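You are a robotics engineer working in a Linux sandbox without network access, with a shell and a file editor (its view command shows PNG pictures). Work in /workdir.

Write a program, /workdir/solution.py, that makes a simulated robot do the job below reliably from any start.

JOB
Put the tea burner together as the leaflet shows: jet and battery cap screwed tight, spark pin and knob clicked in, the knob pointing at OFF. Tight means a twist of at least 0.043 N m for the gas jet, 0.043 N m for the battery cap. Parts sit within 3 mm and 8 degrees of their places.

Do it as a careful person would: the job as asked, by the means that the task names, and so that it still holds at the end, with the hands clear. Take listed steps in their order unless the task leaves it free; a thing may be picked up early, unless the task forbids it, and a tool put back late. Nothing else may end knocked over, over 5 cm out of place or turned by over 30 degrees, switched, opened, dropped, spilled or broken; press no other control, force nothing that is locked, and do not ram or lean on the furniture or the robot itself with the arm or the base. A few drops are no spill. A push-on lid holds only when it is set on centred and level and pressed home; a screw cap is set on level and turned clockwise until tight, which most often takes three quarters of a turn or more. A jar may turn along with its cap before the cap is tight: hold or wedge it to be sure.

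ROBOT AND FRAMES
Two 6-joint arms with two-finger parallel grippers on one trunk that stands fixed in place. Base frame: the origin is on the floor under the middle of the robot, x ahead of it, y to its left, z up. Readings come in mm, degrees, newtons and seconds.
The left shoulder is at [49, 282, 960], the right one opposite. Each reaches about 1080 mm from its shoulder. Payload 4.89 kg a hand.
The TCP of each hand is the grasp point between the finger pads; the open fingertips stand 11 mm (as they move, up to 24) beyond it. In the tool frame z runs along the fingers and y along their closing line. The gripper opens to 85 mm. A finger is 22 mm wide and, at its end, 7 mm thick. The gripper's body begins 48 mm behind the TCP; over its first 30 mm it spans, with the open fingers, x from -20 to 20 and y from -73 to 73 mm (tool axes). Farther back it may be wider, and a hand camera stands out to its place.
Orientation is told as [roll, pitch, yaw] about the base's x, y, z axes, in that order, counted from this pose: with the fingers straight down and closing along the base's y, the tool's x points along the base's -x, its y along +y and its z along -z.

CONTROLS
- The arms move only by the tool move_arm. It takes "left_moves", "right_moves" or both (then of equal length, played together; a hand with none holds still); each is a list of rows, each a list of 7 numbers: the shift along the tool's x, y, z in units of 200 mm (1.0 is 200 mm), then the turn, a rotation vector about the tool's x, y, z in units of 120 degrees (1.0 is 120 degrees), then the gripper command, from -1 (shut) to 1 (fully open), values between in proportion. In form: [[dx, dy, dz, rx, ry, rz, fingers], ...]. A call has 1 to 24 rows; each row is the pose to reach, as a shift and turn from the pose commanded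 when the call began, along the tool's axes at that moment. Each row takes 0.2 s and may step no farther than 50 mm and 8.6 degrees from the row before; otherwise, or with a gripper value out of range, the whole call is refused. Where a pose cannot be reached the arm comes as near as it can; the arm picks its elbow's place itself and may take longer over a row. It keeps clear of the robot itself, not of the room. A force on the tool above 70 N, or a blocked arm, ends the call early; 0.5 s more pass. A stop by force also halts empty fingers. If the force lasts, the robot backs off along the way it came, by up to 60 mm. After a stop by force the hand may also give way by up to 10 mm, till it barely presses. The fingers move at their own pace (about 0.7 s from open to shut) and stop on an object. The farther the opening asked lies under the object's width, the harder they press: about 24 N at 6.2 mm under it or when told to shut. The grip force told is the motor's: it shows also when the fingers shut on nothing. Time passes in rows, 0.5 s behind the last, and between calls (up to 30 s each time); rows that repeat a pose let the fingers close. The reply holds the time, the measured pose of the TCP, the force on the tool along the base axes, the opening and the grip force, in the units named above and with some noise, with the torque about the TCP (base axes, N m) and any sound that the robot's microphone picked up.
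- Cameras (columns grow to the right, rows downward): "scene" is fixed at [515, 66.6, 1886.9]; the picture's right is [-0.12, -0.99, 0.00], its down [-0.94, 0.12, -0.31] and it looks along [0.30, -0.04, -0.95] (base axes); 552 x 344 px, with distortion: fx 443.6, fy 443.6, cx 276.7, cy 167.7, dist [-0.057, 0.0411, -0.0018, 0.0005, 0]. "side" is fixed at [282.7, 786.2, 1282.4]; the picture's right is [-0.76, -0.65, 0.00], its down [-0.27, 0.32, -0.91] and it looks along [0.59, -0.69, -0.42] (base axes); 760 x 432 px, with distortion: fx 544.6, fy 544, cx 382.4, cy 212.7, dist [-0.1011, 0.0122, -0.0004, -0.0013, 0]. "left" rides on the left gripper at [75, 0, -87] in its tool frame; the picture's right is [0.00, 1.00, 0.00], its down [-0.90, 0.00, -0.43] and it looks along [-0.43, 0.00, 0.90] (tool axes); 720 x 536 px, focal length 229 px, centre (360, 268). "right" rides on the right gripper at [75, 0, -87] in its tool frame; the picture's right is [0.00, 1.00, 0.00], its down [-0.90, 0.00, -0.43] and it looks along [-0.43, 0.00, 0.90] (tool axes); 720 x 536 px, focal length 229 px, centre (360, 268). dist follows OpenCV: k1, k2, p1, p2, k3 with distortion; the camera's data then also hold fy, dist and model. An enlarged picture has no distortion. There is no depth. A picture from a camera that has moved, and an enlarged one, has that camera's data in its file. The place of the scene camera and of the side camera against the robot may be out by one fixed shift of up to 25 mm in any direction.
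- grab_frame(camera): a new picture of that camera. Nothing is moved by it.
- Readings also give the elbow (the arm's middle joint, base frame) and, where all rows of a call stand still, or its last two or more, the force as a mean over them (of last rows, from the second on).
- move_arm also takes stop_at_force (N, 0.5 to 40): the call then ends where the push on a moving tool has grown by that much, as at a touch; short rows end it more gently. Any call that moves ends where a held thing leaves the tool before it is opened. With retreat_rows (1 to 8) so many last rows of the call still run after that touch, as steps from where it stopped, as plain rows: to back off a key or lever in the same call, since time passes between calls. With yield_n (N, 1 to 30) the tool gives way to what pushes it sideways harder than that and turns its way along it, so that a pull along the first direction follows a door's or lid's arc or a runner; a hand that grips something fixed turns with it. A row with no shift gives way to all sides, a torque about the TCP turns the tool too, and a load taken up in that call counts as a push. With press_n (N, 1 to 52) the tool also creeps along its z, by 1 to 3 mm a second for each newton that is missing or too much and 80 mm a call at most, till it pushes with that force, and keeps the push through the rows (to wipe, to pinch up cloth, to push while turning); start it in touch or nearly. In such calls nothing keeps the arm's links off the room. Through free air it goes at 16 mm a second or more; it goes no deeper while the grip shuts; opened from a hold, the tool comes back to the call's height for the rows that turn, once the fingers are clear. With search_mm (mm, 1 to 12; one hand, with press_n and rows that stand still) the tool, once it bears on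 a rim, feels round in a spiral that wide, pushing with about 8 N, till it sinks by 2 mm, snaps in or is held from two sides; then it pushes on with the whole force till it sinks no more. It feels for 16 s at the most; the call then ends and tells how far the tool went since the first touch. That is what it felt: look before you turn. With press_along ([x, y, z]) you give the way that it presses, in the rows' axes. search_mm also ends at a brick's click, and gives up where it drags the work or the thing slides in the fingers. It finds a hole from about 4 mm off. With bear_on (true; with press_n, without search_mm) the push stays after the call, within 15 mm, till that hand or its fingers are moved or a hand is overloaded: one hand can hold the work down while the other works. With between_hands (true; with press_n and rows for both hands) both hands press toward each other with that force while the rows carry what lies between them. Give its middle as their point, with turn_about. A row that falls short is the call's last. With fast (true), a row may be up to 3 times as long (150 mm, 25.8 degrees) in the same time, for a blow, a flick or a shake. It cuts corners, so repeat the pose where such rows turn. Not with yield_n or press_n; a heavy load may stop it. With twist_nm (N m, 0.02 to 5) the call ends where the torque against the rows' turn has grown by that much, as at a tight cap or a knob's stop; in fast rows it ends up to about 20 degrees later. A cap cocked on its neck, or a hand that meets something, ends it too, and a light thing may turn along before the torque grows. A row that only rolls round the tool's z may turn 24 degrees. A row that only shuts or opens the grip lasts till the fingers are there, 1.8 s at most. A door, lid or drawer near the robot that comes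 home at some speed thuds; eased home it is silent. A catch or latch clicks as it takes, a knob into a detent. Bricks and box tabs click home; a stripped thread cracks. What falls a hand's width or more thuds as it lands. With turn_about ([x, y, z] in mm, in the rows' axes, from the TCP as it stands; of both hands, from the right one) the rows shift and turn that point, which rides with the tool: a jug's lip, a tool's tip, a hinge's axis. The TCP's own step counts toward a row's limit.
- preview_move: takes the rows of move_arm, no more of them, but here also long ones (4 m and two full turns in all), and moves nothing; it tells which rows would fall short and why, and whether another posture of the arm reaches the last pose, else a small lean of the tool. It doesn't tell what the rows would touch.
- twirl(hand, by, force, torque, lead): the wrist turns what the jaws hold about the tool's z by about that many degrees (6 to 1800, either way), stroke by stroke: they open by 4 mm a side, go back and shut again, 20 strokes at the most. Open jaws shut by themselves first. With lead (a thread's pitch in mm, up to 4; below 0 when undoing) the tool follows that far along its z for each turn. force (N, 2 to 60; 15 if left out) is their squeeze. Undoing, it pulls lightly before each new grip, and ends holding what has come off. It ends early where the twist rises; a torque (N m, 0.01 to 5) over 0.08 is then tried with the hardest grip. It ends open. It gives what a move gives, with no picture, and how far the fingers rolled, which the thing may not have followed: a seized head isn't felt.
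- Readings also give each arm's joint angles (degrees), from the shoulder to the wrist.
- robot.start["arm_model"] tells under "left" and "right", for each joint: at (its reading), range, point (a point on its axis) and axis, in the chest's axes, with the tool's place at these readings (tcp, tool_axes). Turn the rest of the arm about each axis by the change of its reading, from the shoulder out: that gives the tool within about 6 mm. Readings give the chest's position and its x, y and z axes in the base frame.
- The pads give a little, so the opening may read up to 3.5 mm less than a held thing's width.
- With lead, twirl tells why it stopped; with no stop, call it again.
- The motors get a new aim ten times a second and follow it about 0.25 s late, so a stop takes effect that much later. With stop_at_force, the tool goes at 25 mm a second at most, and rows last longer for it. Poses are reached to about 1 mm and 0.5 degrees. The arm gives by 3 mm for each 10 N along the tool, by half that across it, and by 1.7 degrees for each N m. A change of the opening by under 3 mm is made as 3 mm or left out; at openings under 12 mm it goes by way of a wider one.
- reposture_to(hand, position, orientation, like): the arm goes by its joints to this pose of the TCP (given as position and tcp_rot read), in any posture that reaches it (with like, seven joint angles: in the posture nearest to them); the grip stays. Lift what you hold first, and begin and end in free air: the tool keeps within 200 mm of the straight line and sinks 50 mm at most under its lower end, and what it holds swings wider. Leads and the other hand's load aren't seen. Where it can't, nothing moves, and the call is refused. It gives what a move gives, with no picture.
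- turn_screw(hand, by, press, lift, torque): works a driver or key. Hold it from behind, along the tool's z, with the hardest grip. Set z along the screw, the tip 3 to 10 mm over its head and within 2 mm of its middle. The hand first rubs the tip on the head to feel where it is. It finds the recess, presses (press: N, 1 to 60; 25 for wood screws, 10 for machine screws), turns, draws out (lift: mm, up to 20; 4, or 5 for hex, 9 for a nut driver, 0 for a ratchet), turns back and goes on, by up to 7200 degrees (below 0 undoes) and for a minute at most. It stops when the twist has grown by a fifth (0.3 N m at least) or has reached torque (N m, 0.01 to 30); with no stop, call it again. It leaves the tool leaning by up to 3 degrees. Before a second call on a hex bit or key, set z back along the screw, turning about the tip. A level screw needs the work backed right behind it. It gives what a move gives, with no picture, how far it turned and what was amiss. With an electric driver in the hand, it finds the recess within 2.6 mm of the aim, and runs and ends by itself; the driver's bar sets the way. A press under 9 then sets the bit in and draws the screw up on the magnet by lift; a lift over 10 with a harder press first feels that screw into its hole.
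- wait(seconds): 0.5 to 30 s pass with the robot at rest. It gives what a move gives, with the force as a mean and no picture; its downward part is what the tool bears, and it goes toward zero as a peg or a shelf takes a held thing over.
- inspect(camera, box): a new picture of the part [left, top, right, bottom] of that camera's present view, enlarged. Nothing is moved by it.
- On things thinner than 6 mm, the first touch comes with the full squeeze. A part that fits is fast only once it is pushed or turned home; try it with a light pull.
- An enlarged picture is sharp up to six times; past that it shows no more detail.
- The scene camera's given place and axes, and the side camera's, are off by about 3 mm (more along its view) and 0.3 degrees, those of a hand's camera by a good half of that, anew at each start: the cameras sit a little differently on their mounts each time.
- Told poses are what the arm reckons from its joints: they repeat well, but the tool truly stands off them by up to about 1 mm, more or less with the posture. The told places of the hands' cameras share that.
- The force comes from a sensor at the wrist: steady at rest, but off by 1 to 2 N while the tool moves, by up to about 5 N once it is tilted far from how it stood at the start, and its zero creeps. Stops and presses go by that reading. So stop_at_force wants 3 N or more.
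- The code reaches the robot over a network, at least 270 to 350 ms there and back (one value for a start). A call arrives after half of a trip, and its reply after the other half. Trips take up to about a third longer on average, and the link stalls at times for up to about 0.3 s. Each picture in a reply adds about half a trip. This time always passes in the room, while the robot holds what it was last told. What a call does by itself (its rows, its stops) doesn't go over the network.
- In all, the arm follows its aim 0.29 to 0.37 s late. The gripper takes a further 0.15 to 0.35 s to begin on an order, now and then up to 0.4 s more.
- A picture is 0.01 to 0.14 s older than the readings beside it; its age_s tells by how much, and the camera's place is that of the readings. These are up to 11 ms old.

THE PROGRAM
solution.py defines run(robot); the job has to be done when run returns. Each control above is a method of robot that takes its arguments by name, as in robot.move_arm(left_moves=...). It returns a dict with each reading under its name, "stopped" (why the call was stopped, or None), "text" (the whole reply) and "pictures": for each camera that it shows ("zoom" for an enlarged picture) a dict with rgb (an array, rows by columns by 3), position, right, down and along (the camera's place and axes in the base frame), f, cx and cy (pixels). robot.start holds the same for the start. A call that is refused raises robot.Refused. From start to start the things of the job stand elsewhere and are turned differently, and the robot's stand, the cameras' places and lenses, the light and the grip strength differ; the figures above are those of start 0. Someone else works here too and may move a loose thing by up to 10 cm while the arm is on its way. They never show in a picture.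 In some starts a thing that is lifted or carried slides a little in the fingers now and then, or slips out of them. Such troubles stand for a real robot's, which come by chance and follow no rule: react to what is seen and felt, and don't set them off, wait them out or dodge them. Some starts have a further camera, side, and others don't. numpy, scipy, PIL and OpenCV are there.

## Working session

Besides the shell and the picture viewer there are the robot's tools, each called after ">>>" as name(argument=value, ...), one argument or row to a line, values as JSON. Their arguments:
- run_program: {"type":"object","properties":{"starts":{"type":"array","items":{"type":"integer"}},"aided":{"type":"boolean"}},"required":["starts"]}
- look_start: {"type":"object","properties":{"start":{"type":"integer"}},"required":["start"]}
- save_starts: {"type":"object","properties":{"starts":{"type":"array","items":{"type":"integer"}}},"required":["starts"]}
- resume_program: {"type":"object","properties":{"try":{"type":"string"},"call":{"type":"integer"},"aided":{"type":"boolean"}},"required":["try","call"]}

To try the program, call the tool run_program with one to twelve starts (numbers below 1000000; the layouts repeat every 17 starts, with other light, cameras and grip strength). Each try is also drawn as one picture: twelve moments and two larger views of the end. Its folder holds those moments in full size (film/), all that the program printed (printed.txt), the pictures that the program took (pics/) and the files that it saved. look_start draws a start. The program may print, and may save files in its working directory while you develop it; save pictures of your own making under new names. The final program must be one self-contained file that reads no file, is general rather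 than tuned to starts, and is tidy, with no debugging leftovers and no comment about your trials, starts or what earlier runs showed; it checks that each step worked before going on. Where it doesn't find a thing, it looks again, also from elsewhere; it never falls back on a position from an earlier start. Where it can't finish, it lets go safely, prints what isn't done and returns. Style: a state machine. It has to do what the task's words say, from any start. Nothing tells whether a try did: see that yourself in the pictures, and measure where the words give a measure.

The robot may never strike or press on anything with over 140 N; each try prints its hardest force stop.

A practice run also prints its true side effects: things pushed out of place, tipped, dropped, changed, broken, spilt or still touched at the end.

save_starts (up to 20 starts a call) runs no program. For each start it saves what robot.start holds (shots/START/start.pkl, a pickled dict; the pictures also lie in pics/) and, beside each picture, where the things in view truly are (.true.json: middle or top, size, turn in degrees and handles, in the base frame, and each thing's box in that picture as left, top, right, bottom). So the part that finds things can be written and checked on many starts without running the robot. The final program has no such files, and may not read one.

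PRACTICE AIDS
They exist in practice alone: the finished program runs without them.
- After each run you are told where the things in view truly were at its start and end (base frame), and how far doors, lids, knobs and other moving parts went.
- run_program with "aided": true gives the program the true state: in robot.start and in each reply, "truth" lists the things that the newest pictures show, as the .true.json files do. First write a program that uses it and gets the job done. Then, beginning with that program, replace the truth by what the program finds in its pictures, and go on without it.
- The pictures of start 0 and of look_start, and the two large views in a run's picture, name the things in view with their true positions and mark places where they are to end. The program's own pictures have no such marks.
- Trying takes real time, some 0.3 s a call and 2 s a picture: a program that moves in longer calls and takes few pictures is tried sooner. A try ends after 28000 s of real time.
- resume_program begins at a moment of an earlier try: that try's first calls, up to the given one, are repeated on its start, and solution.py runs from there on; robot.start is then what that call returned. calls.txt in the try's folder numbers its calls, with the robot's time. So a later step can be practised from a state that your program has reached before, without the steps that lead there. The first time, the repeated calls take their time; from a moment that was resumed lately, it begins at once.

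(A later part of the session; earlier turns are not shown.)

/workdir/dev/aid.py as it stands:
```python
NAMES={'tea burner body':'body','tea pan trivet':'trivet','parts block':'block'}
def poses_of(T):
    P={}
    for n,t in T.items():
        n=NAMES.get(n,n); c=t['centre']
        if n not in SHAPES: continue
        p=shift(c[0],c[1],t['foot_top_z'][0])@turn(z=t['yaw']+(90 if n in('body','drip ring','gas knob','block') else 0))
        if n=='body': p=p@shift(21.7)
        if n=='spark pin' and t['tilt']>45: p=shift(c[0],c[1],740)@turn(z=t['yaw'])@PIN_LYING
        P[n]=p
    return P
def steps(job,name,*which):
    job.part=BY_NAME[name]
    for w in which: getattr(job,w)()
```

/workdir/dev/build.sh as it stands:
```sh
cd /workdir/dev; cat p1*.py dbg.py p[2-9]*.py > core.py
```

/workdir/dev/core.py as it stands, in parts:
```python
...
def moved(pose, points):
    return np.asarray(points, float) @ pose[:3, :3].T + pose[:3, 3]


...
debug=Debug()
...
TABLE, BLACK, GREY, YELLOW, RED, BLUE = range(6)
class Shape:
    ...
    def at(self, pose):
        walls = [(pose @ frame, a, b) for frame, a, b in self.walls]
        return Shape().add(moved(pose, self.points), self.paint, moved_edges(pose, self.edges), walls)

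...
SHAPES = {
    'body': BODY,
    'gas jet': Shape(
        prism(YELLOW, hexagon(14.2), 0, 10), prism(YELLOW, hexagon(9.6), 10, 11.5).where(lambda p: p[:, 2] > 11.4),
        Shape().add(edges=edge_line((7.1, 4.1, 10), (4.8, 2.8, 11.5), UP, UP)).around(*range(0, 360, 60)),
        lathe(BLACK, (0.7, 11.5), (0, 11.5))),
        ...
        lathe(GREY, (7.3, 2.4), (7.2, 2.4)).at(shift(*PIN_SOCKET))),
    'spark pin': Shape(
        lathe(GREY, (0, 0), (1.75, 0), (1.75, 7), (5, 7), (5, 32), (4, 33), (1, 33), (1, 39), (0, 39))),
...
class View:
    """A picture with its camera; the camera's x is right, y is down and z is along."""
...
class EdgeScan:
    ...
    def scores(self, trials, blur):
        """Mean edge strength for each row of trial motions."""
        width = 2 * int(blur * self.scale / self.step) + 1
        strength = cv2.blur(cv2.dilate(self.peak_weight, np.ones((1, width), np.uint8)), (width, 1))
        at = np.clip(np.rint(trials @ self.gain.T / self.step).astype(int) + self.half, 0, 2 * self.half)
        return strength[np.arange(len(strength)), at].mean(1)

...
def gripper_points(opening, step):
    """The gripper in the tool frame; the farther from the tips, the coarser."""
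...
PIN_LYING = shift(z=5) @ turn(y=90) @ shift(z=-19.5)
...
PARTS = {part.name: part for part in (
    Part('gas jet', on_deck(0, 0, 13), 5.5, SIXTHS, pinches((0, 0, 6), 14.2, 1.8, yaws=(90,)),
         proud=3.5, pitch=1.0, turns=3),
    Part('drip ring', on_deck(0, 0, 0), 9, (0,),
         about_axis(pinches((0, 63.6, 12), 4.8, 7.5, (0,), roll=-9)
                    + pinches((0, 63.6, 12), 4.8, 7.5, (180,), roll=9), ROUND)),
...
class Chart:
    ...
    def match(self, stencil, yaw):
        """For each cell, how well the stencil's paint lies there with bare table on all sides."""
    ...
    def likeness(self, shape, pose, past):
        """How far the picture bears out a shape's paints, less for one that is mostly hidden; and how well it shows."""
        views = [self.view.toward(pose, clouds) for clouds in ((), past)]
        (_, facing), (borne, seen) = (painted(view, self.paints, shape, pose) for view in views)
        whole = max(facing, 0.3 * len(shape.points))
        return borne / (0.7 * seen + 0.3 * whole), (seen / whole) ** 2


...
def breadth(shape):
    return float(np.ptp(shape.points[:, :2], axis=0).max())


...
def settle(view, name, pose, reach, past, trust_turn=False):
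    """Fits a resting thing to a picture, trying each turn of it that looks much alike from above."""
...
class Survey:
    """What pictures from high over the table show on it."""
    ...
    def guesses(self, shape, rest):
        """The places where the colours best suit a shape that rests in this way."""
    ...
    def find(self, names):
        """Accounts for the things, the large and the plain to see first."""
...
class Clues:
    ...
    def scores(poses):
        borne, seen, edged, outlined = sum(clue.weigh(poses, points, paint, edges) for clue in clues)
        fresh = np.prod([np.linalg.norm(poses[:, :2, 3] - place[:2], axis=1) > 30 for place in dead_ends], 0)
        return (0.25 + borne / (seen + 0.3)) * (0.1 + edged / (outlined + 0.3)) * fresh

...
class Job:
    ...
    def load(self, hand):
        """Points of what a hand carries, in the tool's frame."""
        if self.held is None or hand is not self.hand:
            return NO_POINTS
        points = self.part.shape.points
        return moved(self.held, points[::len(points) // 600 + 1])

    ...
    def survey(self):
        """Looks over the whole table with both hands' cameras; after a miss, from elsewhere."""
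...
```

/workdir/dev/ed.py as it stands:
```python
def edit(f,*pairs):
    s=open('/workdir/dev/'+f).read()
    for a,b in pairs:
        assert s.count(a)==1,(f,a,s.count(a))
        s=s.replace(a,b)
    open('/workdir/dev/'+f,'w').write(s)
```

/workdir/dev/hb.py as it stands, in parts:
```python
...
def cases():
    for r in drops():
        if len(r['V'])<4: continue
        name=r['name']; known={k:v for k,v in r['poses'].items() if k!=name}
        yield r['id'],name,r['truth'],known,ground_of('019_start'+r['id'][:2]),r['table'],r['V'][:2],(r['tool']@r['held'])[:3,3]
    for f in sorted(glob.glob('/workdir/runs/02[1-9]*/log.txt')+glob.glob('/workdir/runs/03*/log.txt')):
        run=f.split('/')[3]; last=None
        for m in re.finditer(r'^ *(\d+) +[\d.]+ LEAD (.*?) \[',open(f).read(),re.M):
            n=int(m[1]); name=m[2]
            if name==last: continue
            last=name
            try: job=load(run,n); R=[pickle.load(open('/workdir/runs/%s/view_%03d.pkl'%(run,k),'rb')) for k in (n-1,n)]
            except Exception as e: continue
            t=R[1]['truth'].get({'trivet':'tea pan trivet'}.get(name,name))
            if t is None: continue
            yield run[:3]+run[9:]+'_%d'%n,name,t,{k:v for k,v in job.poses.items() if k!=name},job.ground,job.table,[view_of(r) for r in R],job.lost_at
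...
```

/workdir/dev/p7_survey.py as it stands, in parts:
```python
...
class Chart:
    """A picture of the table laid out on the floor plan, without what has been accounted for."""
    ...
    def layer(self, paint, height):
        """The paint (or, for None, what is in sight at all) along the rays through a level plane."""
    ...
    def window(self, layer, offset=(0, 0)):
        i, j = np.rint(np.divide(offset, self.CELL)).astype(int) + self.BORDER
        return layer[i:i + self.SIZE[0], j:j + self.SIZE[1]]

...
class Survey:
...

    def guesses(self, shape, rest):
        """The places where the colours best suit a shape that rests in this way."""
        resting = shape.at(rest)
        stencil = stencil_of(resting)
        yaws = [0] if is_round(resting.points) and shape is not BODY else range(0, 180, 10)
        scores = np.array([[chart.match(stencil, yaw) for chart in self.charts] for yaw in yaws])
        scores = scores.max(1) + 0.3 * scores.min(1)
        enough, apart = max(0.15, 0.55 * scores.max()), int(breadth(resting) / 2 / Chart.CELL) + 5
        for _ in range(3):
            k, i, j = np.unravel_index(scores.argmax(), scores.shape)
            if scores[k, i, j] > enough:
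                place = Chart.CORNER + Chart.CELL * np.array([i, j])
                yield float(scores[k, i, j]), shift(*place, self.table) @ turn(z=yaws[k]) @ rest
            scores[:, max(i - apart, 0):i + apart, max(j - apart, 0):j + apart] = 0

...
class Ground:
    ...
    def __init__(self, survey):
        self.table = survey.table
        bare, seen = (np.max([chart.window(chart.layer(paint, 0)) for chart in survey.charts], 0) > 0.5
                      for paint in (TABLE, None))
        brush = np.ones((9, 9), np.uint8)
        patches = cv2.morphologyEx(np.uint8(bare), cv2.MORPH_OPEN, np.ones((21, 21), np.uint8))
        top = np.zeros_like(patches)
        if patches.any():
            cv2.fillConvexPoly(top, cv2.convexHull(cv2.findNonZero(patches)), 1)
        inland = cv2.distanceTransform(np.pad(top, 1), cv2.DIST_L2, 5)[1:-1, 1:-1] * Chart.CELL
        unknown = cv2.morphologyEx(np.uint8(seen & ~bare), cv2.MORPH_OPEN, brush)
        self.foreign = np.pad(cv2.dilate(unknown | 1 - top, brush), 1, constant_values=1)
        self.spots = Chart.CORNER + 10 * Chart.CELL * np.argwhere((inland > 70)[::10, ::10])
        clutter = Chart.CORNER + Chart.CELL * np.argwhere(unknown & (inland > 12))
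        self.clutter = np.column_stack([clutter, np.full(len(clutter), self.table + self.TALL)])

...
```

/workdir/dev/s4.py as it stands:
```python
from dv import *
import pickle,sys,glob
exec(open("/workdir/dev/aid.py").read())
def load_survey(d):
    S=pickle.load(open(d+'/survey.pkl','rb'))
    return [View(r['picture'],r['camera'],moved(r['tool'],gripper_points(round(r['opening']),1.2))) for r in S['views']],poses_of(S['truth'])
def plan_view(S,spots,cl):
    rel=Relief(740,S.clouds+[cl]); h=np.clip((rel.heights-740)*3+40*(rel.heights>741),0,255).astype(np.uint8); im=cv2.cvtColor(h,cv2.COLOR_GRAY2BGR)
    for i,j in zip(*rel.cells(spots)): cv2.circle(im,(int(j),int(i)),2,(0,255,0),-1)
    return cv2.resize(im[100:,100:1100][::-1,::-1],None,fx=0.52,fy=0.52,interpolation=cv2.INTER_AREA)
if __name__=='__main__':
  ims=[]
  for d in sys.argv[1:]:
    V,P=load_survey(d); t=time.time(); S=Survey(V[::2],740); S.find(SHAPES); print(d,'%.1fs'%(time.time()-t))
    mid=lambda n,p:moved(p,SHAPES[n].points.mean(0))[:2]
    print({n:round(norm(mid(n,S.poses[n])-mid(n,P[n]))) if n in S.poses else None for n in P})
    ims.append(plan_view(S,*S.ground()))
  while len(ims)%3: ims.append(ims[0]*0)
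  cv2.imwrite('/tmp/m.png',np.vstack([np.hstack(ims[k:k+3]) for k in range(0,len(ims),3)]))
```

View /tmp/m.png

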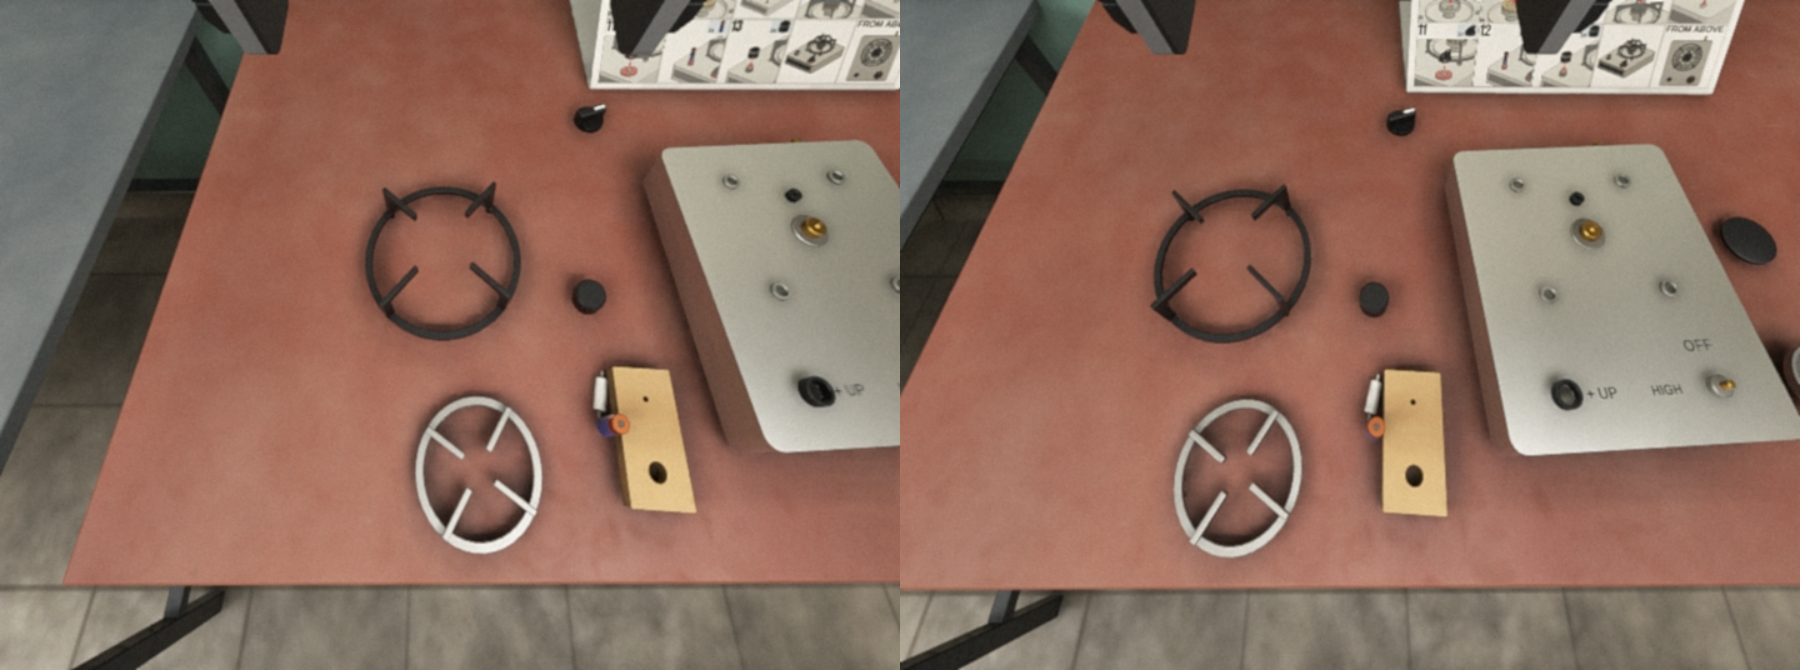

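```bash
cd /workdir/dev; cat > u17.py <<'P'
import glob,re,collections,numpy as np
S=collections.defaultdict(list)
for f in sorted(glob.glob('../runs/04*/log.txt')):
    last={}
    for l in open(f):
        if 'SURVEY' in l: 
            pos={m[1].strip():(m[2],m[3]) for m in re.finditer(r'([a-z ]+) \[(-?\d+)\.0, (-?\d+)\.0\]',l.split('SURVEY')[1])}
            break
        m=re.match(r'\s*4\s+\S+\s+([a-z ]+) \[(.*)\]$',l.strip('\n'))
        if m: last[m[1]]=eval('['+m[2]+']')
    st=int(f.split('start')[1].split('/')[0])
    for n,v in last.items(): S[n].append((v[0] if v else 0,st,st%17,pos.get(n)))
for n,v in S.items():
    v.sort(key=lambda x:x[0]); print(n,len(v),' '.join('%.2f(%d/L%d%s)'%(x[0],x[1],x[2],'' if x[3] else ' none') for x in v[:7] if x[0]<0.2))
P
python u17.py; cat > u18.py <<'P'
from s4 import *
def sviews(run,ns):
    V=[]
    for n in ns:
        r=pickle.load(open('/workdir/runs/%s/view_%03d.pkl'%(run,n),'rb'))
        V.append(View(dict(r['picture'],rgb=cv2.imdecode(r['picture']['rgb'],1)),r['camera'],moved(r['tool'],gripper_points(round(r['opening']),1.2))))
    return V
if __name__=='__main__':
  for ns in ((3,4),(7,8),(78,79),(82,83)):
    s=Survey(sviews('047_start283',ns),740,{}); debug.say=lambda *a:None
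    s.find(['body']); s.find(['block']+[n for n in PARTS if n not in('spark pin','battery')])
    print(ns,s.poses['block'][:2,3].round(1))
    for name,true in (('spark pin',(737,111)),('battery',(712,110))):
        shape=SHAPES[name]
        for m,p in s.guesses(shape,PARTS[name].rest):
            chart=max(s.charts,key=lambda c:c.likeness(shape,p,s.clouds)[0]); q,e=settle(chart.view,name,p,5+breadth(shape)/30,s.clouds)
            print('  ',name,moved(q,shape.middle)[:2].round(),'match %.2f edges %.2f'%(m,e),np.round([c.likeness(shape,q,s.clouds) for c in s.charts],2).tolist())
P
python u18.py
```

```text
body 48 
pan support 48 
drip ring 48 
trivet 48 0.14(231/L10) 0.15(282/L10)
block 48 0.18(258/L3) 0.19(228/L7)
burner cup 48 0.19(284/L12)
flame ring 48 
burner cap 48 0.18(284/L12)
knob collar 48 
gas knob 48 
battery cap 48 
gas jet 48 
battery 48 0.00(239/L1 none) 0.01(283/L11 none) 0.07(249/L11) 0.08(232/L11) 0.08(232/L11) 0.11(241/L3) 0.13(256/L1)
spark pin 48 0.09(283/L11) 0.18(232/L11)
(3, 4) [705.7  73.5]
   spark pin [1109.   10.] match 0.33 edges 0.22 [[0.67, 1.0], [0.61, 1.0]]
   spark pin [1107.   45.] match 0.31 edges 0.36 [[0.84, 1.0], [0.83, 1.0]]
   spark pin [739. 114.] match 0.27 edges 0.31 [[0.65, 1.0], [0.11, 0.37]]
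   battery [710.  98.] match 0.29 edges 0.08 [[0.54, 0.96], [0.23, 0.47]]
   battery [678. 121.] match 0.24 edges 0.13 [[0.14, 0.9], [0.0, 0.06]]
   battery [693. 121.] match 0.23 edges 0.14 [[0.12, 0.82], [0.0, 0.25]]
(7, 8) [706.7  75.2]
   spark pin [740. 106.] match 0.42 edges 0.33 [[0.51, 0.72], [0.23, 0.08]]
   spark pin [1109.    9.] match 0.35 edges 0.23 [[0.62, 1.0], [0.58, 1.0]]
   spark pin [1236.  530.] match 0.33 edges 0.21 [[0.0, 1.0], [0.07, 1.0]]
   battery [713. 110.] match 0.46 edges 0.53 [[0.45, 0.28], [0.46, 0.59]]
   battery [681.  80.] match 0.29 edges 0.35 [[0.46, 0.31], [0.54, 0.57]]
(78, 79) [705.4  73.7]
   spark pin [1105.  -98.] match 0.39 edges 0.22 [[0.6, 1.0], [0.7, 1.0]]
   spark pin [1108.   44.] match 0.31 edges 0.41 [[0.86, 1.0], [0.01, 0.01]]
   spark pin [740. 114.] match 0.27 edges 0.32 [[0.59, 1.0], [0.09, 0.36]]
   battery [703. 101.] match 0.27 edges 0.20 [[0.52, 0.97], [0.22, 0.39]]
   battery [682. 121.] match 0.21 edges 0.11 [[0.11, 0.95], [0.0, 0.02]]
   battery [663. 121.] match 0.17 edges 0.12 [[0.12, 0.93], [0.0, 0.0]]
(82, 83) [706.2  74.7]
   spark pin [740. 113.] match 0.37 edges 0.29 [[0.6, 1.0], [0.12, 0.29]]
   spark pin [1109.   10.] match 0.31 edges 0.25 [[0.69, 1.0], [0.62, 1.0]]
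   spark pin [1103.   44.] match 0.31 edges 0.27 [[0.6, 1.0], [0.61, 1.0]]
   battery [714. 106.] match 0.40 edges 0.36 [[0.68, 0.87], [0.45, 0.43]]
```

```bash
cd /workdir/dev; python - <<'P'
from ed import edit
edit('p7_survey.py',
('''    def guesses(self, shape, rest):
''','''    def floor_plan(self):
        """The cells that show bare table, and those that show something not accounted for."""
        bare, seen = (np.max([chart.window(chart.layer(paint, 0)) for chart in self.charts], 0) > 0.5
                      for paint in (TABLE, None))
        return np.uint8(bare), np.uint8(seen & ~bare)

    def too_large(self, shape):
        """The cells on or at the edge of something far larger than the shape, such as the leaflet."""
        small, large = (np.ones((2 * int(size / Chart.CELL / 2) + 1,) * 2, np.uint8) for size in (14, breadth(shape) + 45))
        unknown = cv2.morphologyEx(self.floor_plan()[1], cv2.MORPH_CLOSE, small)
        return cv2.dilate(cv2.morphologyEx(unknown, cv2.MORPH_OPEN, large), small) > 0

    def guesses(self, shape, rest):
'''),
("        scores = scores.max(1) + 0.3 * scores.min(1)\n","        scores = (scores.max(1) + 0.3 * scores.min(1)) * ~self.too_large(resting)\n"),
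('''        bare, seen = (np.max([chart.window(chart.layer(paint, 0)) for chart in survey.charts], 0) > 0.5
                      for paint in (TABLE, None))
        brush = np.ones((9, 9), np.uint8)
        patches = cv2.morphologyEx(np.uint8(bare), cv2''','''        bare, unknown = survey.floor_plan()
        brush = np.ones((9, 9), np.uint8)
        patches = cv2.morphologyEx(bare, cv2'''),
("cv2.morphologyEx(np.uint8(seen & ~bare), cv2.MORPH_OPEN, brush)","cv2.morphologyEx(unknown, cv2.MORPH_OPEN, brush)"))
P
sh build.sh; python u18.py; python - <<'P'
from u18 import *
debug.say=lambda *a:None; ims=[]
for ns in ((3,4),(78,79)):
    s=Survey(sviews('047_start283',ns),740,{})
    s.find(['body']); s.find(['block']+[n for n in PARTS if n not in('spark pin','battery','drip ring','burner cup')])
    b,u=s.floor_plan(); m=s.too_large(SHAPES['spark pin'].at(PIN_LYING))
    ims.append(np.dstack([b*120,u*200,m*255]).astype(np.uint8)[::-1,::-1])
cv2.imwrite('/tmp/m.png',np.hstack(ims))
P
```

```text
(3, 4) [705.7  73.5]
   spark pin [1109.   10.] match 0.33 edges 0.22 [[0.67, 1.0], [0.61, 1.0]]
   spark pin [1107.   45.] match 0.31 edges 0.36 [[0.84, 1.0], [0.83, 1.0]]
   spark pin [739. 114.] match 0.27 edges 0.31 [[0.65, 1.0], [0.11, 0.37]]
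   battery [710.  98.] match 0.29 edges 0.08 [[0.54, 0.96], [0.23, 0.47]]
   battery [678. 121.] match 0.24 edges 0.13 [[0.14, 0.9], [0.0, 0.06]]
   battery [693. 121.] match 0.23 edges 0.14 [[0.12, 0.82], [0.0, 0.25]]
(7, 8) [706.7  75.2]
   spark pin [740. 106.] match 0.42 edges 0.33 [[0.51, 0.72], [0.23, 0.08]]
   spark pin [1236.  530.] match 0.33 edges 0.21 [[0.0, 1.0], [0.07, 1.0]]
   spark pin [1107.   45.] match 0.24 edges 0.25 [[0.69, 1.0], [0.69, 1.0]]
   battery [713. 110.] match 0.46 edges 0.53 [[0.45, 0.28], [0.46, 0.59]]
   battery [681.  80.] match 0.29 edges 0.35 [[0.46, 0.31], [0.54, 0.57]]
(78, 79) [705.4  73.7]
   spark pin [1108.   44.] match 0.31 edges 0.41 [[0.86, 1.0], [0.01, 0.01]]
   spark pin [740. 114.] match 0.27 edges 0.32 [[0.59, 1.0], [0.09, 0.36]]
   spark pin [1008.  -20.] match 0.25 edges 0.24 [[0.15, 0.2], [0.0, 0.0]]
   battery [703. 101.] match 0.27 edges 0.20 [[0.52, 0.97], [0.22, 0.39]]
   battery [682. 121.] match 0.21 edges 0.11 [[0.11, 0.95], [0.0, 0.02]]
   battery [663. 121.] match 0.17 edges 0.12 [[0.12, 0.93], [0.0, 0.0]]
(82, 83) [706.2  74.7]
   spark pin [740. 113.] match 0.37 edges 0.29 [[0.6, 1.0], [0.12, 0.29]]
   spark pin [1109.   10.] match 0.31 edges 0.25 [[0.69, 1.0], [0.62, 1.0]]
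   spark pin [1103.   44.] match 0.31 edges 0.27 [[0.6, 1.0], [0.61, 1.0]]
   battery [714. 106.] match 0.40 edges 0.36 [[0.68, 0.87], [0.45, 0.43]]
```

View /tmp/m.png

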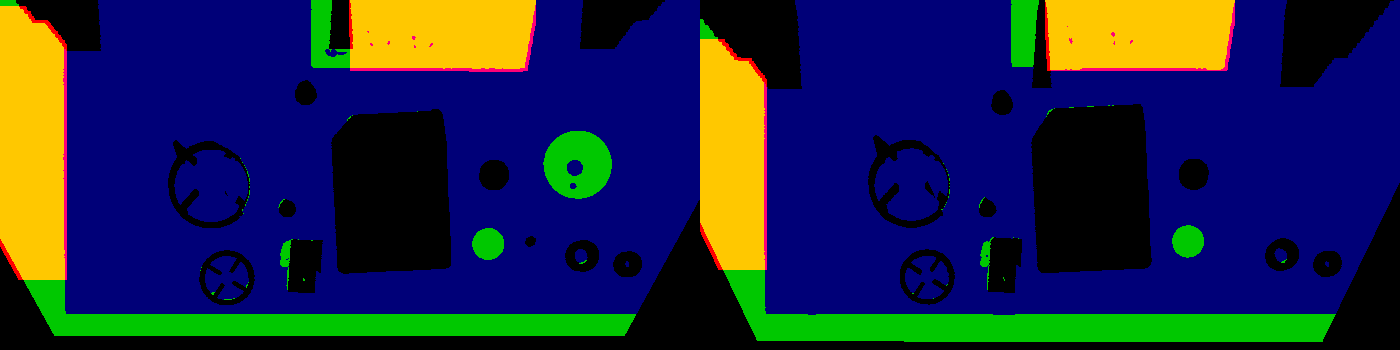

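```bash
cd /workdir/dev; ls; cat p7_survey.py
```

```text
__pycache__
aid.py
build.sh
c1.py
ck.py
core.py
dbg.py
dr.py
dv.py
e1.py
e2.py
e3.py
e4.py
e5.py
ed.py
fake.py
final.py
final.sh
hb.py
kin0.py
lg.py
lib0.py
m1.py
m2.py
m3.py
m4.py
meas.py
mk.sh
mont.py
mr.sh
old
p1_geometry.py
p2_shapes.py
p3_parts.py
p4_vision.py
p5_arm.py
p6_plan.py
p7_survey.py
p8_hunt.py
p9_job.py
resume.py
s1.py
s2.py
s3.py
s4.py
sv.py
sv2.py
sv3.py
sv4.py
t1.py
t10.py
t11.py
t12.py
t13.py
t14.py
t15.py
t16.py
t17.py
t18.py
t19.py
t2.py
t20.py
t3.py
t4.py
t5.py
t6.py
t7.py
t8.py
t9.py
u1.py
u10.py
u11.py
u12.py
u13.py
u14.py
u15.py
u16.py
u17.py
u18.py
u2.py
u3.py
u4.py
u5.py
u6.py
u7.py
u8.py
u9.py
vs.py
vw.py
x1.py
x10.py
x11.py
x12.py
x2.py
x3.py
x4.py
x5.py
x6.py
x7.py
x8.py
x9.py
# ---------------------------------------------------------------- finding things on the table

PAINTED = 0.2


def ramp(value, none, full):
    return np.clip((value - none) / (full - none), 0, 1)


def table_colour(view, table):
    """The colour of the table in a picture from high over it."""
    pixels = view.project(lattice(620, 1100, -500, 500, table, table, 10))[0]
    columns, rows = pixels[view.inside(pixels)].astype(int).T
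    return np.median(view.rgb[rows, columns], 0).astype(np.float32)


def paint_maps(view, colour):
    """For each paint, how much each pixel looks like it; colours are judged against the table's."""
    smooth = cv2.GaussianBlur(view.rgb.astype(np.float32), (0, 0), 0.6)
    light, green, blue = np.moveaxis(np.log((smooth + 8) / (colour + 8)), 2, 0)
    red = light - green
    yellow = green - blue - 0.2 * red
    return {
        TABLE: ramp(np.abs(red), 0.26, 0.14) * ramp(np.abs(yellow), 0.16, 0.08) * ramp(light, -1.2, -0.8),
        BLACK: ramp(light, -0.45, -0.8) * ramp(np.abs(yellow), 0.3, 0.2),
        GREY: ramp(red, -0.15, -0.3) * ramp(np.abs(yellow), 0.25, 0.12) * ramp(light, -1.1, -0.7),
        YELLOW: ramp(yellow, 0.1, 0.22),
        RED: ramp(red, 0.18, 0.35) * ramp(yellow, 0.2, 0.05),
        BLUE: ramp(yellow, -0.12, -0.3) * ramp(red, 0.2, 0.0)}


def painted(view, paints, shape, pose):
    """How many of a shape's points show their paint in a picture, and how many are in sight."""
    points = moved(pose, shape.points)
    seen = view.shows(points, points)
    columns, rows = np.rint(view.project(points[seen])[0]).astype(int).T
    return sum(paints[paint][rows, columns][shape.paint[seen] == paint].sum() for paint in set(shape.paint)), seen.sum()


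class Chart:
    """A picture of the table laid out on the floor plan, without what has been accounted for."""

    CELL, CORNER, SIZE, BORDER = 2.0, np.array([540.0, -720.0]), (350, 700), 110

    def __init__(self, view, table):
        self.view, self.table = view, table
        self.colour = table_colour(view, table)
        self.paints = paint_maps(view, self.colour)
        self.open = np.ones((view.height, view.width), np.float32)
        self.layers = {}
        self.cover(view.fingers, 9)

    def cover(self, cloud, margin=2):
        """Takes a thing's picture out of the search."""
        pixels, depth = self.view.project(cloud)
        columns, rows = np.rint(pixels[self.view.inside(pixels) & (depth > 1)]).astype(int).T
        mask = np.ones_like(self.open)
        mask[rows, columns] = 0
        self.open = self.open * cv2.erode(mask, np.ones((2 * margin - 1,) * 2, np.uint8))
        self.layers = {}

    def layer(self, paint, height):
        """The paint (or, for None, what is in sight at all) along the rays through a level plane."""
        if (paint, height) not in self.layers:
            corners = np.array([[0, 0], [0, 1], [1, 0], [1, 1]], np.float32) * 50 + 150
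            places = self.CORNER + (corners - self.BORDER) * self.CELL
            local = (np.column_stack([places, np.full(4, self.table + height)]) - self.view.eye) @ self.view.axes.T
            pixels = self.view.centre + self.view.focal * local[:, :2] / local[:, 2:]
            warp = cv2.getPerspectiveTransform(corners[:, ::-1].copy(), pixels.astype(np.float32))
            picture = self.open if paint is None else self.paints[paint] * self.open
            size = [int(n) for n in np.add(self.SIZE, 2 * self.BORDER)[::-1]]
            flags = cv2.INTER_LINEAR | cv2.WARP_INVERSE_MAP
            self.layers[paint, height] = cv2.warpPerspective(picture, warp, size, flags=flags)
        return self.layers[paint, height]

    def window(self, layer, offset=(0, 0)):
        i, j = np.rint(np.divide(offset, self.CELL)).astype(int) + self.BORDER
        return layer[i:i + self.SIZE[0], j:j + self.SIZE[1]]

    def match(self, stencil, yaw):
        """For each cell, how well the stencil's paint lies there with bare table on all sides."""
        inner, paint, sides, top = stencil
        score = sum(self.window(self.layer(paint, 3 * round(z / 3)), (x, y)) for x, y, z in moved(turn(z=yaw), inner))
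        bare, seen = (np.maximum(self.layer(kind, 0), self.layer(kind, top)) for kind in (TABLE, None))
        for side in sides:
            offsets = moved(turn(z=yaw), side)[:, :2]
            found, possible = (1 + sum(self.window(layer, at) for at in offsets) for layer in (bare, seen))
            score *= found / possible
        return score / len(inner)

    def likeness(self, shape, pose, past):
        """How far the picture bears out a shape's paints, less for one that is mostly hidden; and how well it shows."""
        views = [self.view.toward(pose, clouds) for clouds in ((), past)]
        (_, facing), (borne, seen) = (painted(view, self.paints, shape, pose) for view in views)
        whole = max(facing, 0.3 * len(shape.points))
        return borne / (0.7 * seen + 0.3 * whole), (seen / whole) ** 2


def stencil_of(shape):
    """Points inside a resting shape, the paint that it shows from above, points round it, and its height."""
    cell, margin = Chart.CELL, 6
    corner = shape.points[:, :2].min(0) - margin * cell
    cells = tuple(np.rint((shape.points[:, :2] - corner) / cell).astype(int).T)
    size = np.max(cells, 1) + margin + 1
    low, high, top = np.full(size, np.inf), np.full(size, -np.inf), np.full(size, -np.inf)
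    np.maximum.at(top, cells, shape.points[:, 2])
    main = np.bincount(shape.paint[shape.points[:, 2] > top[cells] - 0.5]).argmax()
    np.minimum.at(low, cells, np.where(shape.paint == main, shape.points[:, 2], 1e3))
    np.maximum.at(high, cells, np.where(shape.paint == main, shape.points[:, 2], -1e3))
    solid = np.isfinite(low).astype(np.uint8)
    depth, gap = (cv2.distanceTransform(mask, cv2.DIST_L2, 3) for mask in (solid, 1 - solid))
    inner, outer = np.argwhere((depth > 1.2) & (high >= low)), np.argwhere((gap > 1.2) & (gap < 3.2))
    inner, outer = (np.random.default_rng(0).permutation(found)[:count] for found, count in ((inner, 70), (outer, 56)))
    heights = 0.25 * low[tuple(inner.T)] + 0.75 * high[tuple(inner.T)]
    outer = outer[np.argsort((np.arctan2(*((outer - size / 2) / size).T) + np.pi / 4) % (2 * np.pi))]
    sides = np.array_split(np.pad(corner + outer * cell, ((0, 0), (0, 1))), 4)
    return np.column_stack([corner + inner * cell, heights]), main, sides, round(high.max())


def breadth(shape):
    return float(np.ptp(shape.points[:, :2], axis=0).max())


def is_round(points):
    """Whether these points look about as wide from every side."""
    widths = np.ptp(points[::5] @ circle(1, 0, 0.3).T, axis=0)
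    return widths.max() < 1.2 * widths.min()


def settle(view, name, pose, reach, past, trust_turn=False):
    """Fits a resting thing to a picture, trying each turn of it that looks much alike from above."""
    shape, views = SHAPES[name], [view.toward(pose, past)]
    symmetry = PARTS[name].symmetry if name in PARTS else (0,)
    standing, sliding = abs(pose[2, 2]) > 0.7, motions_of(x=reach, y=reach)
    if standing and symmetry == ROUND:
        return fit_shape(views, shape, pose, sliding, 2)
    if trust_turn:
        trials = [pose]
    elif standing and is_round(shape.points):
        trials = [pose @ turn(z=a) for a in range(0, 360 // len(symmetry), 20)]
    else:
        trials = [turned_about(pose, moved(pose, shape.points.mean(0)), turn(z=a)) for a in BOTH_WAYS]
    motions = np.vstack([sliding, motions_of(pose if standing else np.eye(4), c=4 if trust_turn else 12)])
    return max((fit_shape(views, shape, trial, motions, 3) for trial in trials), key=lambda fit: fit[1])


class Survey:
    """What pictures from high over the table show on it."""

    def __init__(self, views, table, earlier):
        self.charts = [Chart(view, table) for view in views]
        self.table, self.earlier = table, earlier
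        self.poses, self.clouds = {}, []

    def accept(self, name, pose):
        self.poses[name] = pose
        self.clouds.append(moved(pose, SHAPES[name].points))
        for chart in self.charts:
            chart.cover(self.clouds[-1])

    def floor_plan(self):
        """The cells that show bare table, and those that show something not accounted for."""
        bare, seen = (np.max([chart.window(chart.layer(paint, 0)) for chart in self.charts], 0) > 0.5
                      for paint in (TABLE, None))
        return np.uint8(bare), np.uint8(seen & ~bare)

    def too_large(self, shape):
        """The cells on or at the edge of something far larger than the shape, such as the leaflet."""
        small, large = (np.ones((2 * int(size / Chart.CELL / 2) + 1,) * 2, np.uint8) for size in (14, breadth(shape) + 45))
        unknown = cv2.morphologyEx(self.floor_plan()[1], cv2.MORPH_CLOSE, small)
        return cv2.dilate(cv2.morphologyEx(unknown, cv2.MORPH_OPEN, large), small) > 0

    def guesses(self, shape, rest):
        """The places where the colours best suit a shape that rests in this way."""
        resting = shape.at(rest)
        stencil = stencil_of(resting)
        yaws = [0] if is_round(resting.points) and shape is not BODY else range(0, 180, 10)
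        scores = np.array([[chart.match(stencil, yaw) for chart in self.charts] for yaw in yaws])
        scores = (scores.max(1) + 0.3 * scores.min(1)) * ~self.too_large(resting)
        enough, apart = max(0.15, 0.55 * scores.max()), int(breadth(resting) / 2 / Chart.CELL) + 5
        for _ in range(3):
            k, i, j = np.unravel_index(scores.argmax(), scores.shape)
            if scores[k, i, j] > enough:
                place = Chart.CORNER + Chart.CELL * np.array([i, j])
                yield float(scores[k, i, j]), shift(*place, self.table) @ turn(z=yaws[k]) @ rest
            scores[:, max(i - apart, 0):i + apart, max(j - apart, 0):j + apart] = 0

    def likeliest(self, name):
        """A thing's likeliest pose, after its score by colours and edges."""
        shape, found = SHAPES[name], [(0.0, None)]
        guesses = list(self.guesses(shape, PARTS[name].rest if name in PARTS else np.eye(4)))
        if name == 'spark pin' and 'block' in self.poses:
            guesses.append((0.8, self.poses['block'] @ PIN_IN_BLOCK))
        if name in self.earlier:
            guesses.append((0.8, self.earlier[name]))
        for match, pose in guesses:
            chart = max(self.charts, key=lambda chart: chart.likeness(shape, pose, self.clouds)[0])
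            pose, edges = settle(chart.view, name, pose, 5 + breadth(shape) / 30, self.clouds)
            likeness, sight = np.transpose([chart.likeness(shape, pose, self.clouds) for chart in self.charts])
            found.append((match * edges * (likeness @ sight) / (sight.sum() + 1e-6), pose))
        debug.say('   ', name, sorted([round(float(f[0]), 2) for f in found[1:]])[::-1]) #DBG
        return max(found, key=lambda entry: entry[0])

    def find(self, names):
        """Accounts for the things, the large and the plain to see first."""
        names = sorted(names, key=lambda name: -breadth(SHAPES[name]))
        for enough in (0.3, 0.17, 0.07):
            for name in names:
                if name not in self.poses:
                    score, pose = self.likeliest(name)
                    if score > enough:
                        self.accept(name, pose)


class Ground:
    """The table top as a survey shows it: spots well inside it, and what is neither table nor a thing of the job."""

    TALL = 320.0

    def __init__(self, survey):
        self.table = survey.table
        bare, unknown = survey.floor_plan()
        brush = np.ones((9, 9), np.uint8)
        patches = cv2.morphologyEx(bare, cv2.MORPH_OPEN, np.ones((21, 21), np.uint8))
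        top = np.zeros_like(patches)
        if patches.any():
            cv2.fillConvexPoly(top, cv2.convexHull(cv2.findNonZero(patches)), 1)
        inland = cv2.distanceTransform(np.pad(top, 1), cv2.DIST_L2, 5)[1:-1, 1:-1] * Chart.CELL
        unknown = cv2.morphologyEx(unknown, cv2.MORPH_OPEN, brush)
        self.foreign = np.pad(cv2.dilate(unknown | 1 - top, brush), 1, constant_values=1)
        self.spots = Chart.CORNER + 10 * Chart.CELL * np.argwhere((inland > 70)[::10, ::10])
        clutter = Chart.CORNER + Chart.CELL * np.argwhere(unknown & (inland > 12))
        self.clutter = np.column_stack([clutter, np.full(len(clutter), self.table + self.TALL)])

    def foreign_in(self, view):
        """The pixels of a picture that look at something foreign."""
        pixels = np.stack(np.meshgrid(np.arange(view.width), np.arange(view.height)), -1)
        rays = np.pad((pixels - view.centre) / view.focal, ((0, 0), (0, 0), (0, 1)), constant_values=1) @ view.axes
        places = view.eye[:2] + rays[..., :2] * (self.table - view.eye[2]) / np.minimum(rays[..., 2:], -1e-3)
        cells = np.clip((places - Chart.CORNER) / Chart.CELL + 1.5, 0, np.add(Chart.SIZE, 1)).astype(int)
        return self.foreign[cells[..., 0], cells[..., 1]] > 0
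```

```bash
cd /workdir/dev; cat u18.py; cat u17.py; cat final.sh mk.sh build.sh
```

```text
from s4 import *
def sviews(run,ns):
    V=[]
    for n in ns:
        r=pickle.load(open('/workdir/runs/%s/view_%03d.pkl'%(run,n),'rb'))
        V.append(View(dict(r['picture'],rgb=cv2.imdecode(r['picture']['rgb'],1)),r['camera'],moved(r['tool'],gripper_points(round(r['opening']),1.2))))
    return V
if __name__=='__main__':
  for ns in ((3,4),(7,8),(78,79),(82,83)):
    s=Survey(sviews('047_start283',ns),740,{}); debug.say=lambda *a:None
    s.find(['body']); s.find(['block']+[n for n in PARTS if n not in('spark pin','battery')])
    print(ns,s.poses['block'][:2,3].round(1))
    for name,true in (('spark pin',(737,111)),('battery',(712,110))):
        shape=SHAPES[name]
        for m,p in s.guesses(shape,PARTS[name].rest):
            chart=max(s.charts,key=lambda c:c.likeness(shape,p,s.clouds)[0]); q,e=settle(chart.view,name,p,5+breadth(shape)/30,s.clouds)
            print('  ',name,moved(q,shape.middle)[:2].round(),'match %.2f edges %.2f'%(m,e),np.round([c.likeness(shape,q,s.clouds) for c in s.charts],2).tolist())
import glob,re,collections,numpy as np
S=collections.defaultdict(list)
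for f in sorted(glob.glob('../runs/04*/log.txt')):
    last={}
    for l in open(f):
        if 'SURVEY' in l: 
            pos={m[1].strip():(m[2],m[3]) for m in re.finditer(r'([a-z ]+) \[(-?\d+)\.0, (-?\d+)\.0\]',l.split('SURVEY')[1])}
            break
        m=re.match(r'\s*4\s+\S+\s+([a-z ]+) \[(.*)\]$',l.strip('\n'))
        if m: last[m[1]]=eval('['+m[2]+']')
    st=int(f.split('start')[1].split('/')[0])
    for n,v in last.items(): S[n].append((v[0] if v else 0,st,st%17,pos.get(n)))
for n,v in S.items():
    v.sort(key=lambda x:x[0]); print(n,len(v),' '.join('%.2f(%d/L%d%s)'%(x[0],x[1],x[2],'' if x[3] else ' none') for x in v[:7] if x[0]<0.2))
# final.sh: the clean program
cd /workdir/dev; python - <<'P'
import glob,re
parts=[''.join(l for l in open(f) if '#DBG' not in l).strip('\n') for f in sorted(glob.glob('p[1-9]_*.py'))]
open('final.py','w').write('\n\n\n'.join(parts)+'\n')
P
python -m py_compile final.py && cp final.py ../solution.py
# mk.sh [experiment.py] [checkpoint.pkl]
cd /workdir/dev; sh build.sh; cat core.py > ../solution.py
if [ -n "$2" ]; then python -c "
import base64,zlib;print('import base64,zlib\nCK=pickle.loads(zlib.decompress(base64.b64decode(%r)))'%base64.b64encode(open('$2','rb').read()))" >> ../solution.py; fi
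if [ -n "$1" ]; then cat $1 >> ../solution.py; fi
python -m py_compile ../solution.py
cd /workdir/dev; cat p1*.py dbg.py p[2-9]*.py > core.py
```

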